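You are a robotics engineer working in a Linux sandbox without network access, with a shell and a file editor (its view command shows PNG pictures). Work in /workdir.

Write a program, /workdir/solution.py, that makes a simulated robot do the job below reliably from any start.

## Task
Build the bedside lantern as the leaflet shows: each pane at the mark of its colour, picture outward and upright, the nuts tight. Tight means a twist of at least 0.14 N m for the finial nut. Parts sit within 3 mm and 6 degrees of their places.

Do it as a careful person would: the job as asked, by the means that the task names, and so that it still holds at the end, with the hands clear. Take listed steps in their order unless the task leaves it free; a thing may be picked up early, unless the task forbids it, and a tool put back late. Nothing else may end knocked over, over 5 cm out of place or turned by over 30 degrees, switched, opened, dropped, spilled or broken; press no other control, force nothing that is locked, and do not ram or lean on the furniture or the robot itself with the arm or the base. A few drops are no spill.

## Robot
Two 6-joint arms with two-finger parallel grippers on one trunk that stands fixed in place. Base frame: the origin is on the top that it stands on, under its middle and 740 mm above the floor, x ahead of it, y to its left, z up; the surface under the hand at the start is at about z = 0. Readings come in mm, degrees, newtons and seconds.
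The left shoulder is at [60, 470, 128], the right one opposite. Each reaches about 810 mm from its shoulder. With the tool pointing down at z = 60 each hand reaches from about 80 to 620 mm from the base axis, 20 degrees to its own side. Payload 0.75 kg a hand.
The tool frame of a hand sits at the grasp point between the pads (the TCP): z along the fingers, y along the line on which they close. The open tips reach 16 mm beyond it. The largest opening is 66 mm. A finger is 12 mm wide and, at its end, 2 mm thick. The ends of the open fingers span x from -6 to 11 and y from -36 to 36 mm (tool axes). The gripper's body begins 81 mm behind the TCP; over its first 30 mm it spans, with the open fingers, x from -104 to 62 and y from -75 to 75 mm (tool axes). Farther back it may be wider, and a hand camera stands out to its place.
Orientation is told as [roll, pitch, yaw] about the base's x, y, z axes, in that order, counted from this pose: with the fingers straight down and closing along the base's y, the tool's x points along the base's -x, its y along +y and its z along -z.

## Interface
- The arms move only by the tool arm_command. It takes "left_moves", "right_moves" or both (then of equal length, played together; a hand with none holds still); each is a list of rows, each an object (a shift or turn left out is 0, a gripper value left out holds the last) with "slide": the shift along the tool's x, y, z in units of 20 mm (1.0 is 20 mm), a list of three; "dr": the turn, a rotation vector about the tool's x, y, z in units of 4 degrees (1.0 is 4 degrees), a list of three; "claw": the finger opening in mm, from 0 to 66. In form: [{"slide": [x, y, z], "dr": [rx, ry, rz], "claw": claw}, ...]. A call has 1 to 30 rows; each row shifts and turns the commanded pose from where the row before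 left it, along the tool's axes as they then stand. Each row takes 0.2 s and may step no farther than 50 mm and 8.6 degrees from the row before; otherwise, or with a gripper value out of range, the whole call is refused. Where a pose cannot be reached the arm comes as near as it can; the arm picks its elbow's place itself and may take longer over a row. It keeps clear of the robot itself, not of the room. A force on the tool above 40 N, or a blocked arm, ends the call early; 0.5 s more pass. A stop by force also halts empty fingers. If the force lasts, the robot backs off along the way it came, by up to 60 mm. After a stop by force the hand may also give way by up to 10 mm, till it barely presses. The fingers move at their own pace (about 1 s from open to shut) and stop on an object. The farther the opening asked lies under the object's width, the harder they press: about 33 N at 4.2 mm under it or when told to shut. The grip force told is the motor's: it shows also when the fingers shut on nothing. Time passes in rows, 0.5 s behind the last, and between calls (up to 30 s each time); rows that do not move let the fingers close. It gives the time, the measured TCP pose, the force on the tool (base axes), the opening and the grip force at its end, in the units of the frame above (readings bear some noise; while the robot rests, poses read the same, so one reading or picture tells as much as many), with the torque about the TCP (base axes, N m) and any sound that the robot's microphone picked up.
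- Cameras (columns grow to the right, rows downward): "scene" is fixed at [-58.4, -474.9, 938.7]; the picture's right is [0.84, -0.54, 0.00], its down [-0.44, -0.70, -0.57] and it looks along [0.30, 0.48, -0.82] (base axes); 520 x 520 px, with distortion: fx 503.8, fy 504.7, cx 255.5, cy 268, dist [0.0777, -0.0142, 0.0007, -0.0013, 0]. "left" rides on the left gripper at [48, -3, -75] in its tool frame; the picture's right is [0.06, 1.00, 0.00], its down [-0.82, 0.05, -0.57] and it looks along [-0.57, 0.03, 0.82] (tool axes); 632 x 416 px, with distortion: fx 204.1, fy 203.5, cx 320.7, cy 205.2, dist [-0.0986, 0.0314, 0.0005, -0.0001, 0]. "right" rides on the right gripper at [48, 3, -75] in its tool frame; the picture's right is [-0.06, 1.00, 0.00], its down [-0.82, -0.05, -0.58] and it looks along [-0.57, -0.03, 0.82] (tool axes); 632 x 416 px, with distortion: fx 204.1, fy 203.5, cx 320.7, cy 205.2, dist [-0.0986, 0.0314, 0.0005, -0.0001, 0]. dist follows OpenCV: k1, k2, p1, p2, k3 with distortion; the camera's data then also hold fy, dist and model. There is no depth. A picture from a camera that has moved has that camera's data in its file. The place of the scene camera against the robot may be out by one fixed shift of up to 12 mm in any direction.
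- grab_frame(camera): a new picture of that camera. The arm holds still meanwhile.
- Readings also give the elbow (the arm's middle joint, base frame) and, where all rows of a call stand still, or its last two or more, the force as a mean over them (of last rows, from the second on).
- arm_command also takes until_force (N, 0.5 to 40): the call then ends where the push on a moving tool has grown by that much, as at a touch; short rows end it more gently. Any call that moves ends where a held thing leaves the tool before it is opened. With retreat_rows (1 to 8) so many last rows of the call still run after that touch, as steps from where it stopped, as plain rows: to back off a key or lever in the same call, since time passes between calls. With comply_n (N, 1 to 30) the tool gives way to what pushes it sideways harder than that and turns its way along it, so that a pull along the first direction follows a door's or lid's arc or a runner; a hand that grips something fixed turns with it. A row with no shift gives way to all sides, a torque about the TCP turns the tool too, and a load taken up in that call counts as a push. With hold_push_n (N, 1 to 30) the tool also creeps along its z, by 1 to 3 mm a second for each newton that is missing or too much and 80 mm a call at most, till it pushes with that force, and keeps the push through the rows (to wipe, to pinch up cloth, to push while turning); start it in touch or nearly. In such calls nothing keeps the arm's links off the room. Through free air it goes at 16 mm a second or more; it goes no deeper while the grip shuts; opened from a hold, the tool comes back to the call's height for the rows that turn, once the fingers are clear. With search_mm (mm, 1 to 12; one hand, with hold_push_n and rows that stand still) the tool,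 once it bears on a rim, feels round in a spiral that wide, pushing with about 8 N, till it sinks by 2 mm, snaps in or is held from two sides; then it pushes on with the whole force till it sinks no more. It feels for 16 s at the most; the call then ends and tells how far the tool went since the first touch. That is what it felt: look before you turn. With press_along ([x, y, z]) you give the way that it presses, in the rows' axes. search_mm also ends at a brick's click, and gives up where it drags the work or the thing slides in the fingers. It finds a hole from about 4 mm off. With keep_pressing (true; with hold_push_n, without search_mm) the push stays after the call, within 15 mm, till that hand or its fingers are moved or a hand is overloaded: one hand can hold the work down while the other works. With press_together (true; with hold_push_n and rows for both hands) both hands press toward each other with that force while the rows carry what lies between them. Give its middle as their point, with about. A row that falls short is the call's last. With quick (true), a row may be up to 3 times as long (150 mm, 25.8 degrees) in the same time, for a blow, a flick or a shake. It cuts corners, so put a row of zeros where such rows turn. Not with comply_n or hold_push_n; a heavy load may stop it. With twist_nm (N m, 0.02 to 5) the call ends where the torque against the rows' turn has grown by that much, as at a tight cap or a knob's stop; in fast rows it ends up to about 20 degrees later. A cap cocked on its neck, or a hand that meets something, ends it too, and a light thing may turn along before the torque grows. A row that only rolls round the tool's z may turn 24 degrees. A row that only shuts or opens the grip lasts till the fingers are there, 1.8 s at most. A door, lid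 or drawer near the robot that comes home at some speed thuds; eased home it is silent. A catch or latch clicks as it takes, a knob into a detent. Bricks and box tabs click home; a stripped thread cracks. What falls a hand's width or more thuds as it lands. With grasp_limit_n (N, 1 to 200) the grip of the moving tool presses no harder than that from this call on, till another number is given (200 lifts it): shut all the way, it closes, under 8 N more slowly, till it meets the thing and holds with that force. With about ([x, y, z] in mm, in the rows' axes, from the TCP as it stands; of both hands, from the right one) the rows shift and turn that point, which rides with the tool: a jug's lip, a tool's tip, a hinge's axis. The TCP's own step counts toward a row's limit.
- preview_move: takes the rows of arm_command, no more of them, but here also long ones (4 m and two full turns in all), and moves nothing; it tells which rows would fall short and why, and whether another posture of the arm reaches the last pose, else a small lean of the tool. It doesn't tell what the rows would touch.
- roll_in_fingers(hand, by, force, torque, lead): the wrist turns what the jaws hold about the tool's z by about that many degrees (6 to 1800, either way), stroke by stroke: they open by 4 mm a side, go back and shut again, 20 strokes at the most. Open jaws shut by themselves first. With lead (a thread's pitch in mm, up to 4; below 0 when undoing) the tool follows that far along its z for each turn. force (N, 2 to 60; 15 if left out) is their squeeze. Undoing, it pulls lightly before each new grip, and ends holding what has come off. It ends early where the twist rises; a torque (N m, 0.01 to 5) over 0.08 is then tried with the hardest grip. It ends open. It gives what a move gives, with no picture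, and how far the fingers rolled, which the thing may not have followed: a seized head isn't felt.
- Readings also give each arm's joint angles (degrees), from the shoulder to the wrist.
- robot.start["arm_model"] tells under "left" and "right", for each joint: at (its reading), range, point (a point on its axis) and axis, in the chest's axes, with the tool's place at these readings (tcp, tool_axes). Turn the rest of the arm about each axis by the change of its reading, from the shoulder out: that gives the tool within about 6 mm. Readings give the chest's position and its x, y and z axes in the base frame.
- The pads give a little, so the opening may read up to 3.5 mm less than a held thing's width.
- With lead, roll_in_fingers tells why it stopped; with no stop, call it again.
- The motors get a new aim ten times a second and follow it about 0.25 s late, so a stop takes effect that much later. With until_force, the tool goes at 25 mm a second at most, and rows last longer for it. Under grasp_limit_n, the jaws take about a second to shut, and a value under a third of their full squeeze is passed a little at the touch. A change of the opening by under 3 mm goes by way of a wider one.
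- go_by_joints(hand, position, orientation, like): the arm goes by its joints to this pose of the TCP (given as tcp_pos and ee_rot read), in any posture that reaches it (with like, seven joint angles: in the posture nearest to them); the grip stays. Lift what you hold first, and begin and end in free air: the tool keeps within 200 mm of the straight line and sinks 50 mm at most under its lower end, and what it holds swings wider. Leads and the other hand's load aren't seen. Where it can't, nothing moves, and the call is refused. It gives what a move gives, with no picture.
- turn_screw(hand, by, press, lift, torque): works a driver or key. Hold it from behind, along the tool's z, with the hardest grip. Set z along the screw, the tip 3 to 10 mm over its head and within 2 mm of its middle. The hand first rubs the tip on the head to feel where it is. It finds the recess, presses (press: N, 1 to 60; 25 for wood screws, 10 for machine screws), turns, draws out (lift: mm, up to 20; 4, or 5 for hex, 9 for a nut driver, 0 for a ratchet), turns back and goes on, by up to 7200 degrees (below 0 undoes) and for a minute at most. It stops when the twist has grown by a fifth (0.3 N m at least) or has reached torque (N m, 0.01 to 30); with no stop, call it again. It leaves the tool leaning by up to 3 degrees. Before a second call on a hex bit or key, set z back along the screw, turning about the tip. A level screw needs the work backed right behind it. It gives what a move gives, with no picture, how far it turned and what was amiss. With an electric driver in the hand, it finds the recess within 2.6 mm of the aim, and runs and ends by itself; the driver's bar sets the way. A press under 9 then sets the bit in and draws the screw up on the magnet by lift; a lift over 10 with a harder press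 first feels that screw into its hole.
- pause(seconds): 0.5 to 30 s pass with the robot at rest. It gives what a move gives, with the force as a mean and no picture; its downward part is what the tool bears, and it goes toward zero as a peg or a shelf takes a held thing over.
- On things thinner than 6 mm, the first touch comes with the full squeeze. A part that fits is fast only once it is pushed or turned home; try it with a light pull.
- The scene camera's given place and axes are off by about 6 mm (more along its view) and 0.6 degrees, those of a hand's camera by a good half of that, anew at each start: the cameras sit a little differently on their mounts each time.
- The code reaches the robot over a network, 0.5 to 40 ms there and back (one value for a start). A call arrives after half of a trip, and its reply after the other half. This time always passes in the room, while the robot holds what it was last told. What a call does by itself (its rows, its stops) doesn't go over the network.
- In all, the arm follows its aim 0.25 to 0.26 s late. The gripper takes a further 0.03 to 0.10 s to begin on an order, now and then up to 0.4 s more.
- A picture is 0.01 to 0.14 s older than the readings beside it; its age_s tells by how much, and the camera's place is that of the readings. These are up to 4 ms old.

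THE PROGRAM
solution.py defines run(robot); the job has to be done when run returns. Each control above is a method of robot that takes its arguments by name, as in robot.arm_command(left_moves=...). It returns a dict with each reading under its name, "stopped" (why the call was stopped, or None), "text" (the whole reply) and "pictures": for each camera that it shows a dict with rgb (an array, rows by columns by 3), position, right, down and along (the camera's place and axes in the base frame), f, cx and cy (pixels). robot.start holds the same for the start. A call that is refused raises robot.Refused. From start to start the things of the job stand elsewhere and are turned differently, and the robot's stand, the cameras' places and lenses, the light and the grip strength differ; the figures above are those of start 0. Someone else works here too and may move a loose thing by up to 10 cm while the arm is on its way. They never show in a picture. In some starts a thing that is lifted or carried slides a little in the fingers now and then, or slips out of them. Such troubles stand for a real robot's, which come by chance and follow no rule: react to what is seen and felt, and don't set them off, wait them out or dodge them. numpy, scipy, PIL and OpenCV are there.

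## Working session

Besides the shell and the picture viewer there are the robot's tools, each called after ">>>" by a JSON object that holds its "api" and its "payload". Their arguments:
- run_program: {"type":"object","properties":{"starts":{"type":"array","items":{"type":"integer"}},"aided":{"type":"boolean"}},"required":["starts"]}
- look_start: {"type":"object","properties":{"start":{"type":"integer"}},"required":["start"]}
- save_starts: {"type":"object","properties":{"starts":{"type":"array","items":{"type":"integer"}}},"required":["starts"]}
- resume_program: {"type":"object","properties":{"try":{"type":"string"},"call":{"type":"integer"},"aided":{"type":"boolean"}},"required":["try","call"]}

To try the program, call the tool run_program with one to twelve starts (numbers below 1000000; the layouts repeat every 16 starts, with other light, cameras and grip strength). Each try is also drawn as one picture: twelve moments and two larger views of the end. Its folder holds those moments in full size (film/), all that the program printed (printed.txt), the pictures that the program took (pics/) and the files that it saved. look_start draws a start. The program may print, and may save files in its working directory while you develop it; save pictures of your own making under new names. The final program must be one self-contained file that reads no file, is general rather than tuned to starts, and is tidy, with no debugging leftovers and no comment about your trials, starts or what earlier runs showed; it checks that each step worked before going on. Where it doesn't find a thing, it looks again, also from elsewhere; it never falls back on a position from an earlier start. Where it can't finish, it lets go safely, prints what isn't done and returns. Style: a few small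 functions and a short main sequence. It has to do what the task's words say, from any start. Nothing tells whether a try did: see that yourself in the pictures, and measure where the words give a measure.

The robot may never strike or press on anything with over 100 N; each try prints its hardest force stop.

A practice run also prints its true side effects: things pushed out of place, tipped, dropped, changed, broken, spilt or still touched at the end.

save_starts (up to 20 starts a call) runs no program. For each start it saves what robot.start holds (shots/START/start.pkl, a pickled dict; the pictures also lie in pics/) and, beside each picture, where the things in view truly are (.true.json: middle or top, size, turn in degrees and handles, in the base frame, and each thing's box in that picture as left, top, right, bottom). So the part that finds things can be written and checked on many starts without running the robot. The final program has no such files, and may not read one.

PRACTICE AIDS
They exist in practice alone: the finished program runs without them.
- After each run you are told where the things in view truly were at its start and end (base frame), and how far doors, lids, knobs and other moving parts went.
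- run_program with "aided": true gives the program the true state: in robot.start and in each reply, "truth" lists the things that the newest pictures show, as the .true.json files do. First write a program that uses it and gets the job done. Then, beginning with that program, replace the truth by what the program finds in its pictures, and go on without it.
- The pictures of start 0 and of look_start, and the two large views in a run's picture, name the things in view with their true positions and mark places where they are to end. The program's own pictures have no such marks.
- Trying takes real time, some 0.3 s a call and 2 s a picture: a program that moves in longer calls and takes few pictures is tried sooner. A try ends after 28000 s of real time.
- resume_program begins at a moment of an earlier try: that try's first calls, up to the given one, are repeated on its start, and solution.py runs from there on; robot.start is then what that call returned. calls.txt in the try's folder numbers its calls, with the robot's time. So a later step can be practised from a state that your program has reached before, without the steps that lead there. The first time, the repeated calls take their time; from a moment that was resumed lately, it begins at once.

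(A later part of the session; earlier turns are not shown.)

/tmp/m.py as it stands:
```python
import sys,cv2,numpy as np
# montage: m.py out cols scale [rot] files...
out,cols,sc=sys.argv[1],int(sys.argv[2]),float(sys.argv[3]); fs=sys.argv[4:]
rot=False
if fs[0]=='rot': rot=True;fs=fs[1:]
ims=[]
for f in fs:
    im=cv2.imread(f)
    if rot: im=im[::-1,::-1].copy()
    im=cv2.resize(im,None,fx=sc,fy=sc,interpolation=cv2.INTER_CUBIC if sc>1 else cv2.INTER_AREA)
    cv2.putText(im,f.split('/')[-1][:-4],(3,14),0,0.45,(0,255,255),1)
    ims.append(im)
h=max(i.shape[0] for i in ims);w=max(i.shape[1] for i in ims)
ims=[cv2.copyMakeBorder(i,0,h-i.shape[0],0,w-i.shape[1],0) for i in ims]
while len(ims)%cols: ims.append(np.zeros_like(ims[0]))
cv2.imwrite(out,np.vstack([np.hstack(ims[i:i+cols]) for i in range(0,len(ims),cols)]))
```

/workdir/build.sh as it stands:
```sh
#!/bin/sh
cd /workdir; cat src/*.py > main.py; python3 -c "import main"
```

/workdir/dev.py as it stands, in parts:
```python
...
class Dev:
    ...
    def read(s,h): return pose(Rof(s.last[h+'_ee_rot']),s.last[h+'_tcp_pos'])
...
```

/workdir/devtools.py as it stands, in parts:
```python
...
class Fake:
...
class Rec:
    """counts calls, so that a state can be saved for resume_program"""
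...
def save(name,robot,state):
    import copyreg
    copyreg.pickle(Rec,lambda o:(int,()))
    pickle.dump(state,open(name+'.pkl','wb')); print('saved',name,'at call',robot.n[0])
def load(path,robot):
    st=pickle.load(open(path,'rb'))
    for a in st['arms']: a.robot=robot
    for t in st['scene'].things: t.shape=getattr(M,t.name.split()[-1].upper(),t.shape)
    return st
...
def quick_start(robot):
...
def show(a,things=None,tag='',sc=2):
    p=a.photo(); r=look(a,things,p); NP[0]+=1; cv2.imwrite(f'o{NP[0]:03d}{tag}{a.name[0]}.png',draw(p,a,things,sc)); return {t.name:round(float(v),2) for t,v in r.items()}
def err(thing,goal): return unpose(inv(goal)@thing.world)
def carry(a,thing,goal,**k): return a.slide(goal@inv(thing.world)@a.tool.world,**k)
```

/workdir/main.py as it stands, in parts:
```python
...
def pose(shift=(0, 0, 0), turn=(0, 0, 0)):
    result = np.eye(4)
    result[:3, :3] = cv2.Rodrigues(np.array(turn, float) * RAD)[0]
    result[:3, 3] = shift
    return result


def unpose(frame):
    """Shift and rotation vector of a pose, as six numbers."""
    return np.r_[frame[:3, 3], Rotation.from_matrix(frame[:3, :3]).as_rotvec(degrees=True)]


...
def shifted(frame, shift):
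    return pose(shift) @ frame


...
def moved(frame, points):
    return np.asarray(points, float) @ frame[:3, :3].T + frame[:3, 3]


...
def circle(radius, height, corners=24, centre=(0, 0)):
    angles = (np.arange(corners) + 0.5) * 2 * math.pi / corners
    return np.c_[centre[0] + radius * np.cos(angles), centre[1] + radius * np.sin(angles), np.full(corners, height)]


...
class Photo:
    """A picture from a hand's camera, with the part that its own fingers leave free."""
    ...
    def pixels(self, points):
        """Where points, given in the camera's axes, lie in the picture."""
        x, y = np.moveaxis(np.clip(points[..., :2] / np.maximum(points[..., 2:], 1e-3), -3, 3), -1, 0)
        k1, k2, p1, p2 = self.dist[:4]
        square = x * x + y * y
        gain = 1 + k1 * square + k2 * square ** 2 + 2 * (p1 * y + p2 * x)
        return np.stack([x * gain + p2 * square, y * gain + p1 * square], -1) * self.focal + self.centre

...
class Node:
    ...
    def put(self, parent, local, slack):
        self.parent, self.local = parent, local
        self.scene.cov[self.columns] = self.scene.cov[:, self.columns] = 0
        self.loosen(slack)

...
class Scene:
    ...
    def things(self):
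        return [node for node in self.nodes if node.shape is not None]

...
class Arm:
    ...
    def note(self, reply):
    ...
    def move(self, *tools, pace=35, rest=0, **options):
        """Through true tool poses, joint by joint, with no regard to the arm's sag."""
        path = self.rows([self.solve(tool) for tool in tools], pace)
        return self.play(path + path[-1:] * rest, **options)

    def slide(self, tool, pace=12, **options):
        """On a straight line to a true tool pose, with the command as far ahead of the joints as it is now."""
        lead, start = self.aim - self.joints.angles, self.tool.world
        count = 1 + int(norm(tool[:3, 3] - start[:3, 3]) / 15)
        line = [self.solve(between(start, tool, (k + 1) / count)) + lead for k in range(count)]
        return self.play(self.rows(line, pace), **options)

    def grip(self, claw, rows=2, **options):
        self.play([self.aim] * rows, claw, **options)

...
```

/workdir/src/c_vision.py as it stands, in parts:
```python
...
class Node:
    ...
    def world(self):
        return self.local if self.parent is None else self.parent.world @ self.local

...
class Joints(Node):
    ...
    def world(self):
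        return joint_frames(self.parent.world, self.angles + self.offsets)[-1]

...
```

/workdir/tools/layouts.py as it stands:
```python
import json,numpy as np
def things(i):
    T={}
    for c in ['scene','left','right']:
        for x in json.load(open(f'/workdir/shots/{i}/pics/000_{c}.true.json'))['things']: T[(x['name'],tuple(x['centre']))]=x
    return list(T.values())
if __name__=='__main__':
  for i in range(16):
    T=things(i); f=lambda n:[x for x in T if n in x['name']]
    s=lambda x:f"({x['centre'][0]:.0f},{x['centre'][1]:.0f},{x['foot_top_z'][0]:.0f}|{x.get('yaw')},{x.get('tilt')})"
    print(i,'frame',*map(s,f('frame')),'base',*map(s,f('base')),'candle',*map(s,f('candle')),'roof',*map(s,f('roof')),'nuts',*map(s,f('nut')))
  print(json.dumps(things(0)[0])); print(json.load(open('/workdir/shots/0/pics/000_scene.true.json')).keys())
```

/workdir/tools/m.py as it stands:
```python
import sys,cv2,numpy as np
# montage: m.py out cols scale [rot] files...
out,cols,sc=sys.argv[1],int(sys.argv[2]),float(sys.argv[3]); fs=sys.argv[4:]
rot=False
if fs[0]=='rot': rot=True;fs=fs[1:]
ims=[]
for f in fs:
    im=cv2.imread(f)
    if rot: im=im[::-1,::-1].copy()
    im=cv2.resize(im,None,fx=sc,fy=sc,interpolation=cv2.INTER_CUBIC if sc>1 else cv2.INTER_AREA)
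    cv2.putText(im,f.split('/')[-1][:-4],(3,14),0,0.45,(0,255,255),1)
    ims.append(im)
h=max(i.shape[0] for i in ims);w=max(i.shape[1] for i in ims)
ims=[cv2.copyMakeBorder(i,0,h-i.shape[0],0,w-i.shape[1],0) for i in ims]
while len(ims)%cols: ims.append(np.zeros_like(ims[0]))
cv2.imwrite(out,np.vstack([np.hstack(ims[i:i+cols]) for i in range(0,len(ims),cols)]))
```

>>> {"api": "resume_program", "payload": {"try": "013_start2", "call": 46, "aided": true}}

```text
start 2: the program ran to its end; ended at 105 s after 81 calls; force stops 0; side effects: lantern post1 is still touched; picture: runs/014_start2/film.png
truly, at the start (base frame, mm): lantern base middle [261.0, 15.0, 86.0], turned -180.0 degrees; battery candle middle [130.0, -212.0, 19.0], turned -87.0 degrees; corner post middle [225.0, 190.0, 69.0], turned -90.0 degrees; corner post middle [225.0, 256.0, 69.0], turned -90.0 degrees; corner post middle [225.0, 322.0, 69.0], turned -90.0 degrees; corner post middle [225.0, 388.0, 69.0], turned -90.0 degrees; lantern pane middle [443.0, 355.0, 67.0], turned -90.0 degrees; lantern pane middle [325.0, 220.0, 67.0], turned -90.0 degrees; lantern pane middle [323.0, 355.0, 67.0], turned -90.0 degrees; lantern pane middle [443.0, 220.0, 67.0], turned -90.0 degrees; top frame middle [410.0, -155.0, 25.0], turned -90.0 degrees; lantern roof middle [399.0, -357.0, 28.0], turned -93.0 degrees; finial nut middle [229.0, -255.0, 21.0], turned -77.0 degrees; finial nut middle [297.0, -249.0, 21.0], turned -168.0 degrees; finial nut middle [411.0, -285.0, 21.0], turned 90.0 degrees; finial nut middle [469.0, -285.0, 21.0], turned 90.0 degrees
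truly, at the end (base frame, mm): lantern base middle [261.0, 15.0, 86.0], turned -180.0 degrees; battery candle middle [130.0, -212.0, 19.0], turned -87.0 degrees; corner post middle [202.0, 72.0, 264.0], turned -90.0 degrees; corner post middle [225.0, 256.0, 69.0], turned -90.0 degrees; corner post middle [225.0, 322.0, 69.0], turned -90.0 degrees; corner post middle [225.0, 388.0, 69.0], turned -90.0 degrees; lantern pane middle [443.0, 355.0, 67.0], turned -90.0 degrees; lantern pane middle [325.0, 220.0, 67.0], turned -90.0 degrees; lantern pane middle [323.0, 355.0, 67.0], turned -90.0 degrees; lantern pane middle [443.0, 220.0, 67.0], turned -90.0 degrees; top frame middle [410.0, -155.0, 25.0], turned -90.0 degrees; lantern roof middle [399.0, -357.0, 28.0], turned -93.0 degrees; finial nut middle [229.0, -255.0, 21.0], turned -77.0 degrees; finial nut middle [297.0, -249.0, 21.0], turned -168.0 degrees; finial nut middle [411.0, -285.0, 21.0], turned 90.0 degrees; finial nut middle [469.0, -285.0, 21.0], turned 90.0 degrees
07 105.02 126.96 126.73   1.03]
OFF (1.2, 0)
  14 [-0.45 -1.19  4.28 -0.32  0.11 -0.15]
  8 [-0.75 -0.02 -6.51  0.78  0.42  0.06]
  4 [ 0.68 -0.12 -3.91  0.78  0.12  0.16]
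  2 [ 0.76 -0.27 -1.47 -0.11 -0.19  0.06]
  seen {'base': 0.91, 'post': 0.84} [ 2.03 -0.22  0.5  -0.09 -0.18  0.09]
  -1 [ 1.35  0.65 -0.18  0.11 -0.08  0.09] [ 3.  -9.6  4.4]
  -5 [ 0.86  0.54 -3.88  0.1   0.02  0.1 ] [  3.2 -10.2   4.1]
  seen {'base': 0.89, 'post': 0.82} [ 0.89  0.45 -3.89  0.1   0.03  0.11] [  1.72   0.09 105.07 127.06 126.63   1.01]
OFF (0, -1.2)
  14 [ 0.97 -0.51 -0.23  0.19  0.23 -0.3 ]
  8 [ 0.03 -0.26 -6.85  0.9   0.34  0.1 ]
  4 [ 0.09 -0.28  0.18 -0.1  -0.07  0.1 ]
  2 [ 0.09 -0.37  0.28 -0.2  -0.07  0.1 ]
  seen {'base': 0.89, 'post': 0.84} [ 0.06 -1.38  2.24 -0.17 -0.06  0.11]
  -1 [-0.1  -1.31 -0.05 -0.07  0.04 -0.29] [ 2.5 -8.8  3.2]
  -5 [ 0.09 -0.66 -5.23  0.13  0.04 -0.29] [ 3.3 -8.9  3.8]
  seen {'base': 0.88, 'post': 0.82} [ 0.   -0.71 -5.33  0.12  0.07 -0.29] [  1.71   0.09 105.09 127.11 126.6    1.02]
OFF (2, 0)
  14 [-1.29 -1.15  2.54  0.22 -0.03 -0.3 ]
  8 [ 0.12 -0.43 -6.47  1.02  0.28 -0.19]
  4 [ 0.27 -0.5  -2.93  0.22 -0.03  0.01]
  2 [ 0.87  0.13 -0.34  0.02 -0.03  0.11]
  seen {'base': 0.87, 'post': 0.83} [ 3.15  0.19  1.63  0.05 -0.08  0.13]
  -1 [ 1.83  0.19 -0.57 -0.06  0.32  0.14] [ 3.9 -9.3  4.3]
  -5 [ 1.08  0.14 -3.58 -0.35  0.02  0.04] [ 1.8 -8.3  3.3]
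  seen {'base': 0.89, 'post': 0.84} [ 1.06  0.11 -3.64 -0.35  0.02  0.04] [  1.72   0.1  105.12 127.15 126.57   1.  ]
OFF (0, 2)
  14 [ 1.85 -0.59 -2.51  0.55  0.03  0.13]
  8 [ 0.88  0.33 -4.86  0.84  0.23 -0.06]
  4 [-0.73 -0.6   0.67 -0.15  0.02 -0.06]
  2 [-0.93 -0.31  0.28 -0.15  0.02 -0.06]
  seen {'base': 0.88, 'post': 0.79} [-0.96  1.66  2.27 -0.15  0.05 -0.06]
  -1 [-0.76  1.75 -0.52 -0.15  0.05 -0.06] [ 3.8 -9.7  5. ]
  -5 [-0.38  0.81 -3.04 -0.55 -0.05 -0.06] [ 2.3 -6.8  3.4]
  seen {'base': 0.87, 'post': 0.8} [-0.39  0.79 -3.09 -0.55 -0.05 -0.07] [  1.74   0.1  105.13 127.18 126.55   1.  ]
OFF (-3, 0)
  14 [ 2.25  0.37 -1.77  0.45  0.16 -0.18]
  8 [ 0.88 -0.69 -5.33  0.75  0.06  0.22]
  4 [-1.09  0.41 -0.46  0.16  0.05  0.23]
  2 [-0.98 -0.43  0.91 -0.25 -0.05 -0.17]
  seen {'base': 0.88, 'post': 0.82} [-3.94 -0.39  2.92 -0.23 -0.06 -0.17]
  -1 [-3.53 -0.58  0.52 -0.33 -0.06 -0.37] [ 2.4 -9.3  5.3]
  -5 [-3.15 -0.5   0.6  -0.83 -0.16 -0.16] [ 1.8 -7.1  9. ]
  seen {'base': 0.88, 'post': 0.81} [-3.19 -0.47  0.56 -0.83 -0.16 -0.15] [  1.73   0.1  105.14 127.19 126.54   0.99]
```

```bash
cd /workdir; head -22 runs/014_start2/printed.txt; sed -n '1,2p;44,50p' runs/014_start2/calls.txt; tail -1 runs/014_start2/calls.txt; python3 tools/m.py /tmp/a.png 2 0.6 runs/014_start2/o00{2,4,5,7}*.png
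```

```text
{'base': 0.82, 'pane': 0.77, 'post': 0.83, 'frame': 0.85, 'nut': 0.65}
35 [-0.41 -1.49 -0.92  0.03 -0.07  0.31]
20 [ 0.25  0.28  0.42  0.02  0.03 -0.1 ]
8 [ 0.43  0.34  0.05  0.02  0.03 -0.11]
0 [-0.38  0.68 -0.23  0.02  0.03 -0.11]
{'post': 0.65} [-0.22  0.68 -0.26  0.04  0.02 -0.1 ]
gap 21.3 28.8 [-0.22  0.38  0.15 -0.06  0.02  0.1 ]
{'post': 0.7} [-0.19 -0.05 -0.05 -0.04  0.9  -0.42] [0.26 0.28 0.27 0.17 0.15 0.53]
20 [119.96  32.76 227.09]
{'base': 0.87, 'post': 0.74} {'base': 0.88, 'post': 0.87} [-0.5   1.13  0.63  0.11 -0.11 -0.03] [0.24 0.19 0.23 0.09 0.1  0.25]
saved hover at call 61
OFF (0, 0)
  14 [ 0.36 -1.95 -4.09  0.8   0.11  0.39]
  8 [-0.31 -0.53 -3.03  0.01 -0.1  -0.01]
  4 [-0.31 -0.53  1.07  0.01 -0.1  -0.01]
  2 [ 0.49  0.41 -0.31  0.2  -0.    0.09]
  seen {'base': 0.91, 'post': 0.87} [ 0.61  0.57  1.76  0.21 -0.01  0.2 ]
  -1 [ 0.51  1.06 -0.73  0.2  -0.01  0.2 ] [  3.4 -10.2   4.3]
  -5 [-0.42 -0.55 -4.76 -0.4   0.19 -0.29] [  3.1 -10.    3.6]
  seen {'base': 0.92, 'post': 0.87} [-0.35 -0.54 -4.78 -0.42  0.21 -0.23] [  1.71   0.07 105.02 126.96 126.73   1.03]
OFF (1.2, 0)
  14 [-0.45 -1.19  4.28 -0.32  0.11 -0.15]
1 2.7 s arm_command
2 5.7 s arm_command
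44 44.7 s grab_frame
45 44.7 s grab_frame
46 47.0 s arm_command
47 49.1 s arm_command
48 49.1 s grab_frame
49 50.3 s arm_command
50 51.5 s arm_command
127 105.1 s arm_command
```

View /tmp/a.png

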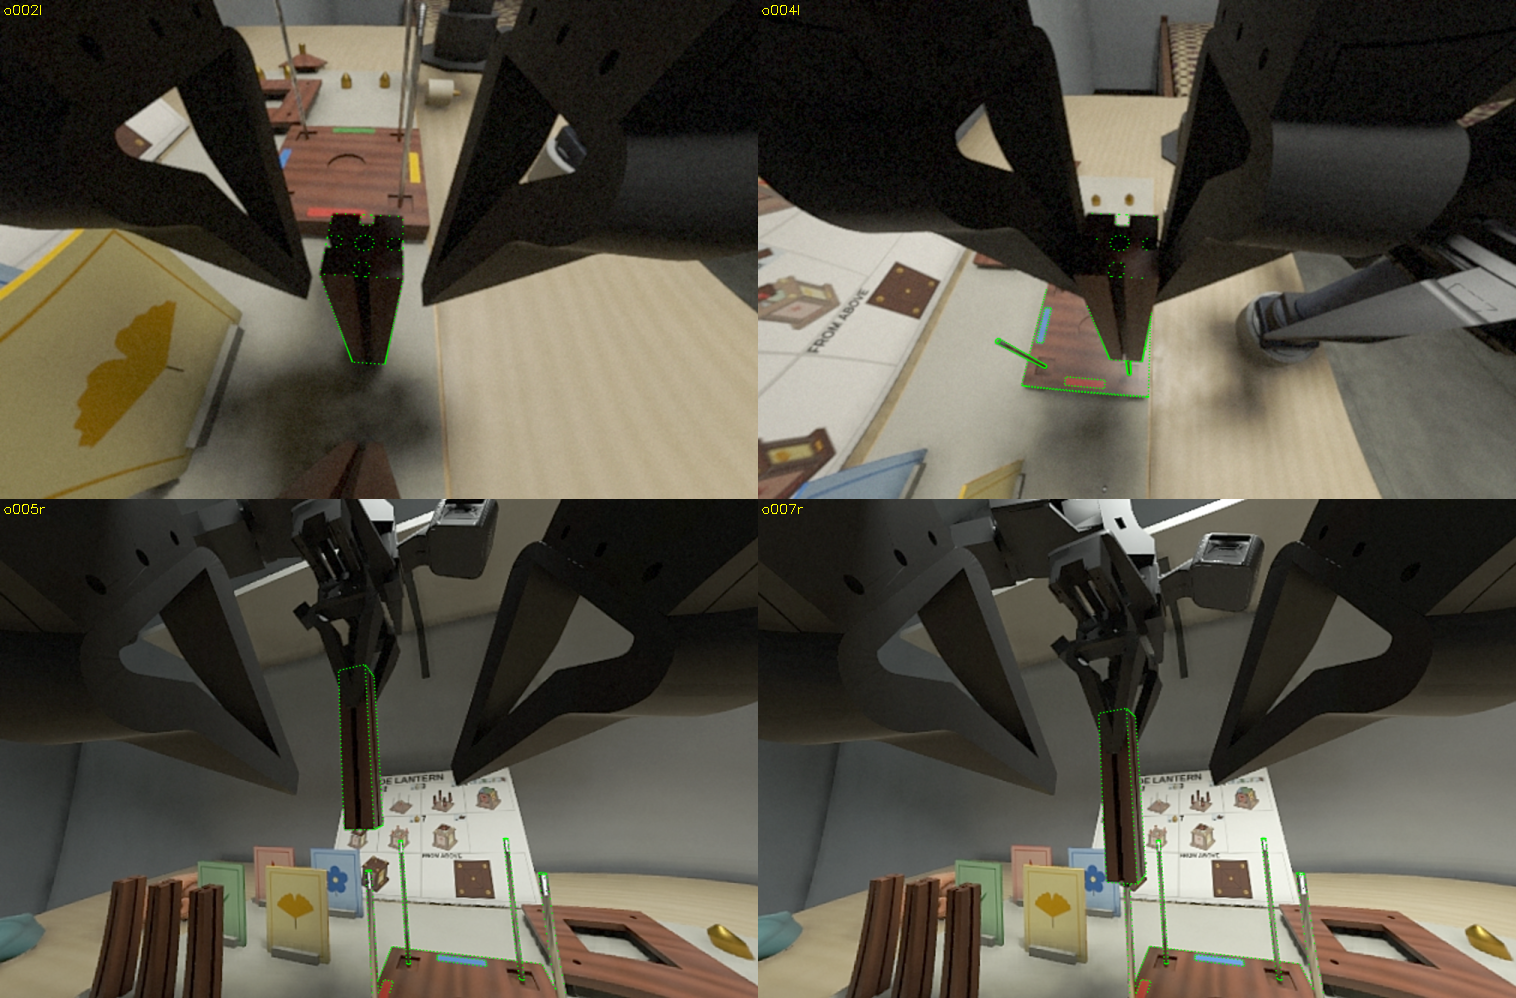

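```bash
cd /workdir; cat > solution.py <<'E'
import sys; sys.path.insert(0,'/workdir')
from devtools import *
def run(robot):
    robot=Rec(robot); robot.n[0]=61; st=load('/workdir/runs/014_start2/hover.pkl',robot); L,R=st['arms']; W=st['W']; sc=st['scene']; base=W['base'][0]; post=st['post']; k=st['k']
    def goal(h,off=(0,0)):
        g=min([base.world@pose(turn=90*k*Z)@pose((55,55,154+h),90*j*Z) for j in range(4)],key=lambda g:norm(unpose(inv(g)@post.world)[3:])); return shifted(g,(*off,0))
    prev=[L.aim,L.joints.angles]
    def pr(t,h):
        print(t,h,err(post,goal(h))[:3].round(1),'dcmd',(L.aim-prev[0])[[0,1,2,4]],'dq',(L.joints.angles-prev[1])[[0,1,2,4]],'lead',(L.aim-L.joints.angles)[[0,1,2,4]]); prev[:]=L.aim,L.joints.angles
    print(L.joints.angles)
    for rep in range(2):
        L.move(goal(60)@inv(post.local)); pr('up',60)
        L.move(goal(40)@inv(post.local),pace=12); pr('mv',40)
        L.note(robot.pause(seconds=.5)); pr('pause',40)
        for h in(24,18,13,9,6): carry(L,post,goal(h),pace=(12,4)[rep]); pr('sl',h)
    for h in(4,2,-1,-6,-40,-80,-110,-124,-128,-131,-134,-137,-140):
        carry(L,post,goal(h)); print(' ',h,err(post,goal(0)),L.force)
        if h in(-110,-128,-140): print(show(R,[base,post]),err(post,goal(0)))
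    L.grip(40,4); post.put(None,post.world,(.5,.5,2,.5,.5,2)); L.slide(shifted(L.tool.world,60*Z)); print(show(L,[base,post]),show(R,[base,post]),err(post,goal(0)))
    save('post1',robot,st)
E
```

```text
(no output)
```

>>> {"api": "resume_program", "payload": {"try": "014_start2", "call": 61, "aided": true}}

```text
start 2: the program ran to its end; ended at 96 s after 36 calls; force stops 0; side effects: none; picture: runs/015_start2/film.png
truly, at the start (base frame, mm): lantern base middle [261.0, 15.0, 86.0], turned -180.0 degrees; battery candle middle [130.0, -212.0, 19.0], turned -87.0 degrees; corner post middle [225.0, 190.0, 69.0], turned -90.0 degrees; corner post middle [225.0, 256.0, 69.0], turned -90.0 degrees; corner post middle [225.0, 322.0, 69.0], turned -90.0 degrees; corner post middle [225.0, 388.0, 69.0], turned -90.0 degrees; lantern pane middle [443.0, 355.0, 67.0], turned -90.0 degrees; lantern pane middle [325.0, 220.0, 67.0], turned -90.0 degrees; lantern pane middle [323.0, 355.0, 67.0], turned -90.0 degrees; lantern pane middle [443.0, 220.0, 67.0], turned -90.0 degrees; top frame middle [410.0, -155.0, 25.0], turned -90.0 degrees; lantern roof middle [399.0, -357.0, 28.0], turned -93.0 degrees; finial nut middle [229.0, -255.0, 21.0], turned -77.0 degrees; finial nut middle [297.0, -249.0, 21.0], turned -168.0 degrees; finial nut middle [411.0, -285.0, 21.0], turned 90.0 degrees; finial nut middle [469.0, -285.0, 21.0], turned 90.0 degrees
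truly, at the end (base frame, mm): lantern base middle [261.0, 15.0, 86.0], turned -180.0 degrees; battery candle middle [130.0, -212.0, 19.0], turned -87.0 degrees; corner post middle [206.0, 70.0, 87.0], turned -90.0 degrees; corner post middle [225.0, 256.0, 69.0], turned -90.0 degrees; corner post middle [225.0, 322.0, 69.0], turned -90.0 degrees; corner post middle [225.0, 388.0, 69.0], turned -90.0 degrees; lantern pane middle [443.0, 355.0, 67.0], turned -90.0 degrees; lantern pane middle [325.0, 220.0, 67.0], turned -90.0 degrees; lantern pane middle [323.0, 355.0, 67.0], turned -90.0 degrees; lantern pane middle [443.0, 220.0, 67.0], turned -90.0 degrees; top frame middle [410.0, -155.0, 25.0], turned -90.0 degrees; lantern roof middle [399.0, -357.0, 28.0], turned -93.0 degrees; finial nut middle [229.0, -255.0, 21.0], turned -77.0 degrees; finial nut middle [297.0, -249.0, 21.0], turned -168.0 degrees; finial nut middle [411.0, -285.0, 21.0], turned 90.0 degrees; finial nut middle [469.0, -285.0, 21.0], turned 90.0 degrees
96]
sl 13 [ 0.  -0.4 -0.6] dcmd [ 0.03 -0.54  1.98 -1.5 ] dq [ 0.03 -1.03  2.82 -2.26] lead [ 0.32 -1.07  0.34 -0.21]
sl 9 [-0.5 -0.2  0.6] dcmd [-0.    0.22  0.36 -0.17] dq [-0.01 -0.11  0.73 -0.5 ] lead [ 0.33 -0.74 -0.03  0.12]
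sl 6 [-0.8  0.3  3.2] dcmd [ 0.    0.14  0.5  -0.36] dq [0.03 0.01 0.07 0.05] lead [ 0.3  -0.6   0.4  -0.29]
up 60 [ 0.2 -0.1 -0.1] dcmd [ -0.33   6.68 -20.33  14.3 ] dq [ -0.02   6.13 -20.01  14.03] lead [-0.01 -0.06  0.07 -0.02]
mv 40 [ 0.4 -1.3 -6.9] dcmd [ 0.   -3.    9.04 -6.03] dq [-0.07 -1.73  8.5  -5.62] lead [ 0.05 -1.32  0.61 -0.43]
pause 40 [ 0.3 -1.1 -7.2] dcmd [0. 0. 0. 0.] dq [-0.   -0.1   0.22 -0.12] lead [ 0.06 -1.23  0.39 -0.31]
sl 24 [0.3 0.1 0. ] dcmd [ 0.06 -2.85  6.16 -4.45] dq [-0.11 -2.54  5.68 -4.06] lead [ 0.23 -1.54  0.88 -0.7 ]
sl 18 [-1.1 -0.4  1.2] dcmd [ 0.17 -0.81  2.43 -1.84] dq [ 0.01 -1.12  2.65 -2.06] lead [ 0.39 -1.23  0.66 -0.48]
sl 13 [ 0.2 -0.8 -0.1] dcmd [ 0.16 -0.05  1.33 -0.96] dq [ 0.13 -0.15  1.47 -1.23] lead [ 0.42 -1.14  0.51 -0.21]
sl 9 [ 0.6  0.6 -0.5] dcmd [ 0.04 -0.18  1.05 -0.65] dq [ 0.13 -0.29  1.32 -0.81] lead [ 0.33 -1.02  0.24 -0.05]
sl 6 [0.3 0.8 0.8] dcmd [-0.1  -0.08  0.6  -0.53] dq [ 0.02 -0.03  0.38 -0.22] lead [ 0.21 -1.07  0.46 -0.35]
  4 [ 0.52  0.14  4.98  0.1   0.1  -0.01] [ 3.8 -8.3  2.5]
  2 [ 0.3  -0.16 -0.52  0.   -0.   -0.  ] [ 3.3 -9.5  3.9]
  -1 [ 0.    0.06 -0.82 -0.1  -0.   -0.  ] [ 3.5 -9.5  4.4]
  -6 [-0.5  -0.35 -5.02 -0.1  -0.   -0.  ] [  4.1 -10.    3.9]
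  -40 [ -0.61  -0.13 -39.98  -0.1   -0.     0.02] [ 3.8 -9.7  2.9]
  -80 [ -0.61  -0.21 -80.28  -0.1   -0.    -0.06] [ 2.4 -8.4  1.9]
  -110 [   0.26   -0.65 -101.92   -0.59   -0.31   -0.15] [ 1.2 -2.6  1.6]
{'base': 0.91, 'post': 0.67} [   0.06    0.13 -102.22   -0.5    -0.28   -0.12]
  -124 [   0.56   -0.07 -122.05   -0.6    -0.29    0.09] [-0.6  1.3  2.3]
  -128 [  -0.51    1.36 -130.08    0.4     0.12    0.1 ] [-1.7  2.9  0.6]
{'base': 0.87, 'post': 0.59} [  -0.45    1.44 -130.22    0.38    0.11    0.11]
  -131 [  -0.44    1.23 -131.02    0.38    0.21    0.11] [-0.9  3.6  0.6]
  -134 [   0.04   -0.51 -132.96    0.08    0.01    0.01] [0.5 0.2 5.7]
  -137 [   0.23   -0.96 -133.18   -0.21   -0.09    0.01] [-0.9  1.5 13.7]
  -140 [   0.71   -2.51 -133.34   -1.11   -0.41    0.01] [-1.9  3.5 17.6]
{'base': 0.84, 'post': 0.5} [   0.71   -2.39 -133.37   -1.13   -0.41    0.03]
{'base': 0.82, 'post': 0.68} {'base': 0.87, 'post': 0.76} [   0.34    0.17 -136.41   -0.07   -0.1     0.13]
saved post1 at call 97
```

```bash
cd /workdir; head -20 runs/015_start2/printed.txt
```

```text
[-70.56  29.12  41.16   0.95 110.47  18.77]
up 60 [-0.7  0.9  0.5] dcmd [ -0.02   3.99 -12.54   8.6 ] dq [ -0.04   4.11 -12.77   8.66] lead [ 0.15  0.15 -0.13 -0.08]
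mv 40 [ 0.4 -1.4 -6.8] dcmd [ 0.   -3.    9.04 -6.03] dq [-0.   -1.39  8.06 -5.53] lead [ 0.15 -1.46  0.84 -0.59]
pause 40 [ 0.4 -1.4 -6.9] dcmd [0. 0. 0. 0.] dq [ 0.   -0.01  0.04 -0.03] lead [ 0.15 -1.45  0.81 -0.56]
sl 24 [-0.6  0.5  0.2] dcmd [ 0.15 -3.08  6.57 -4.7 ] dq [ 0.   -3.14  6.63 -4.62] lead [ 0.3  -1.38  0.75 -0.64]
sl 18 [0.5 0.1 0.8] dcmd [ 0.15 -0.42  1.89 -1.53] dq [ 0.12 -0.25  1.46 -1.21] lead [ 0.33 -1.56  1.18 -0.96]
sl 13 [ 0.  -0.4 -0.6] dcmd [ 0.03 -0.54  1.98 -1.5 ] dq [ 0.03 -1.03  2.82 -2.26] lead [ 0.32 -1.07  0.34 -0.21]
sl 9 [-0.5 -0.2  0.6] dcmd [-0.    0.22  0.36 -0.17] dq [-0.01 -0.11  0.73 -0.5 ] lead [ 0.33 -0.74 -0.03  0.12]
sl 6 [-0.8  0.3  3.2] dcmd [ 0.    0.14  0.5  -0.36] dq [0.03 0.01 0.07 0.05] lead [ 0.3  -0.6   0.4  -0.29]
up 60 [ 0.2 -0.1 -0.1] dcmd [ -0.33   6.68 -20.33  14.3 ] dq [ -0.02   6.13 -20.01  14.03] lead [-0.01 -0.06  0.07 -0.02]
mv 40 [ 0.4 -1.3 -6.9] dcmd [ 0.   -3.    9.04 -6.03] dq [-0.07 -1.73  8.5  -5.62] lead [ 0.05 -1.32  0.61 -0.43]
pause 40 [ 0.3 -1.1 -7.2] dcmd [0. 0. 0. 0.] dq [-0.   -0.1   0.22 -0.12] lead [ 0.06 -1.23  0.39 -0.31]
sl 24 [0.3 0.1 0. ] dcmd [ 0.06 -2.85  6.16 -4.45] dq [-0.11 -2.54  5.68 -4.06] lead [ 0.23 -1.54  0.88 -0.7 ]
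sl 18 [-1.1 -0.4  1.2] dcmd [ 0.17 -0.81  2.43 -1.84] dq [ 0.01 -1.12  2.65 -2.06] lead [ 0.39 -1.23  0.66 -0.48]
sl 13 [ 0.2 -0.8 -0.1] dcmd [ 0.16 -0.05  1.33 -0.96] dq [ 0.13 -0.15  1.47 -1.23] lead [ 0.42 -1.14  0.51 -0.21]
sl 9 [ 0.6  0.6 -0.5] dcmd [ 0.04 -0.18  1.05 -0.65] dq [ 0.13 -0.29  1.32 -0.81] lead [ 0.33 -1.02  0.24 -0.05]
sl 6 [0.3 0.8 0.8] dcmd [-0.1  -0.08  0.6  -0.53] dq [ 0.02 -0.03  0.38 -0.22] lead [ 0.21 -1.07  0.46 -0.35]
  4 [ 0.52  0.14  4.98  0.1   0.1  -0.01] [ 3.8 -8.3  2.5]
  2 [ 0.3  -0.16 -0.52  0.   -0.   -0.  ] [ 3.3 -9.5  3.9]
  -1 [ 0.    0.06 -0.82 -0.1  -0.   -0.  ] [ 3.5 -9.5  4.4]
```

```bash
cd /workdir
cat > /tmp/t7.py <<'E'
import sys;sys.path.insert(0,'/workdir')
from devtools import *
from layouts import things
PH=pickle.load(open('/tmp/ph.pkl','rb')); ims=[]
def line(im,p,eye,a,b,c=(0,255,0)):
    P=moved(inv(eye),np.linspace(a,b,40)); P=P[(P[:,2]>30)&(abs(P[:,0]/P[:,2])<1.8)&(abs(P[:,1]/P[:,2])<1.2)]
    for u in p.pixels(P): cv2.circle(im,tuple(np.int32(u)),1,c,-1)
for i in (0,5,12):
    T=things(i); fr=np.array([x for x in T if 'frame' in x['name']][0]['centre'])*[1,1,0]+[-65,205,0]; cam=Fake(i).start['pictures']['scene']['position']; print(i,fr,cam)
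    for tg,h in((fr+[260,50,150],'right'),(fr+[260,50,150],'left'),(np.array([0,0,150]),'right')):
        best=None
        for j,hh,pc,eye,m in PH:
            if j!=i or hh!=h: continue
            p=Photo.__new__(Photo); p.focal=np.array([pc['f'],pc['fy']]);p.centre=np.array([pc['cx'],pc['cy']]);p.dist=pc['dist']
            u=p.pixels(moved(inv(eye),tg)); s=norm((u-[320,90])*[.4,1])
            if best is None or s<best[0]: best=(s,pc,eye,p)
        _,pc,eye,p=best; im=(255*(pc['rgb']/255.)**.7).astype(np.uint8)[...,::-1].copy()
        C=fr+np.array([[215,-110,0],[215,210,0],[355,210,330],[355,-110,330]])
        for k in range(4): line(im,p,eye,C[k],C[k-1])
        line(im,p,eye,[0,0,0],cam,(0,255,255))
        for q in circle(45,0,30): line(im,p,eye,q,q,(0,0,255))
        ims.append(cv2.resize(im[::-1,::-1],None,fx=.8,fy=.8))
cv2.imwrite('/tmp/a.png',np.vstack([np.hstack(ims[i:i+3]) for i in range(0,len(ims),3)]))
print([Fake(i).start['pictures']['scene']['position'].round().tolist() for i in range(16)])
E
python3 /tmp/t7.py
```

```text
0 [345.  50.   0.] [ -58.4 -474.9  938.7]
5 [295.  50.   0.] [-299.  -981.1 1334.4]
12 [245.   0.   0.] [ -597.4 -1095.3  1277.1]
[[-58.0, -475.0, 939.0], [-142.0, -639.0, 758.0], [-450.0, -814.0, 826.0], [-1216.0, -2030.0, 1558.0], [-507.0, -988.0, 1367.0], [-299.0, -981.0, 1334.0], [-521.0, -944.0, 472.0], [-262.0, -648.0, 678.0], [-280.0, -718.0, 1101.0], [-760.0, -1080.0, 1077.0], [64.0, -681.0, 804.0], [-281.0, -747.0, 1028.0], [-597.0, -1095.0, 1277.0], [-243.0, -533.0, 730.0], [-402.0, 946.0, 1368.0], [-344.0, -727.0, 1130.0]]
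```

View /tmp/a.png

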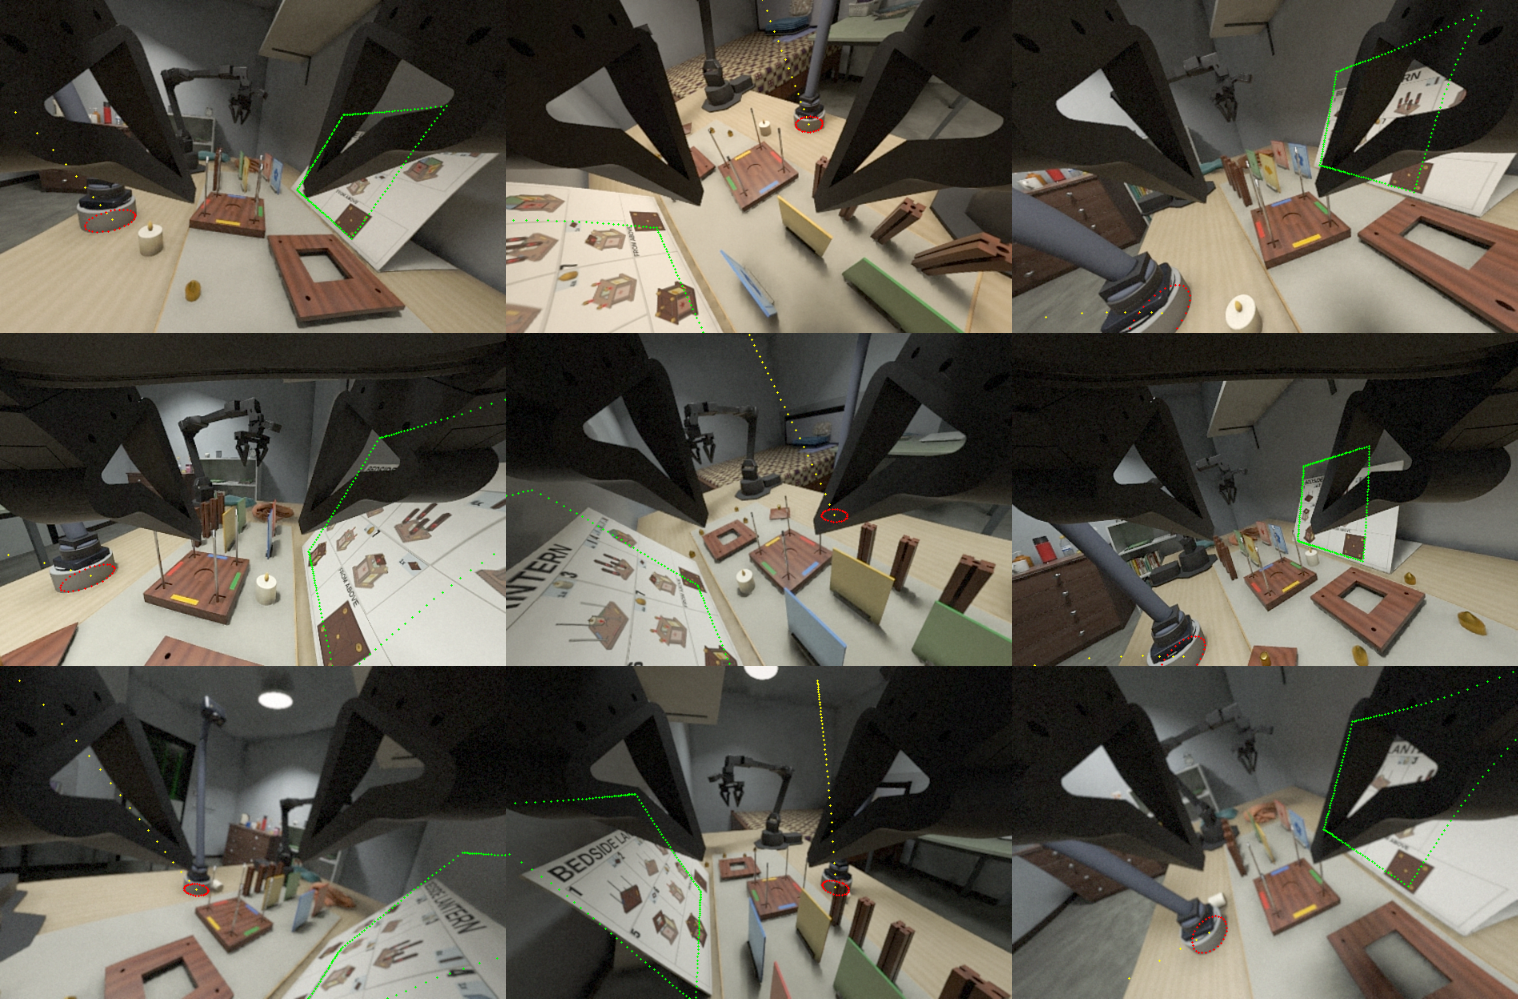

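```bash
cd /workdir; cat > /tmp/t8.py <<'E'
exec(open('/tmp/t7.py').read().split('for i in (0,5,12)')[0])
for i in (0,5,12):
    T=things(i); fr=np.array([x for x in T if 'frame' in x['name']][0]['centre'])*[1,1,0]+[-65,205,0]
    for tg,h in((fr+[300,0,200],'right'),(fr+[300,0,300],'left')):
        best=None
        for j,hh,pc,eye,m in PH:
            if j!=i or hh!=h: continue
            p=Photo.__new__(Photo); p.focal=np.array([pc['f'],pc['fy']]);p.centre=np.array([pc['cx'],pc['cy']]);p.dist=pc['dist']
            u=p.pixels(moved(inv(eye),tg)); s=norm((u-[320,230])*[1,1])
            if best is None or s<best[0]: best=(s,pc,eye,p)
        _,pc,eye,p=best; im=(255*(pc['rgb']/255.)**.6).astype(np.uint8)[...,::-1].copy()
        C=fr+np.array([[215,-210,0],[215,210,0],[395,210,260],[395,-210,260]])
        for k in range(4): line(im,p,eye,C[k],C[k-1])
        line(im,p,eye,[0,0,0],[0,0,900],(0,255,255))
        for x,z,c in((600,500,(0,0,255)),(600,650,(255,0,255)),(850,0,(255,255,0))): line(im,p,eye,[x,-600,z],[x,600,z],c)
        ims.append(cv2.resize(im[::-1,::-1],None,fx=.8,fy=.8))
cv2.imwrite('/tmp/a.png',np.vstack([np.hstack(ims[i::2]) for i in range(2)]))
E
python3 /tmp/t8.py
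```

```text
(no output)
```

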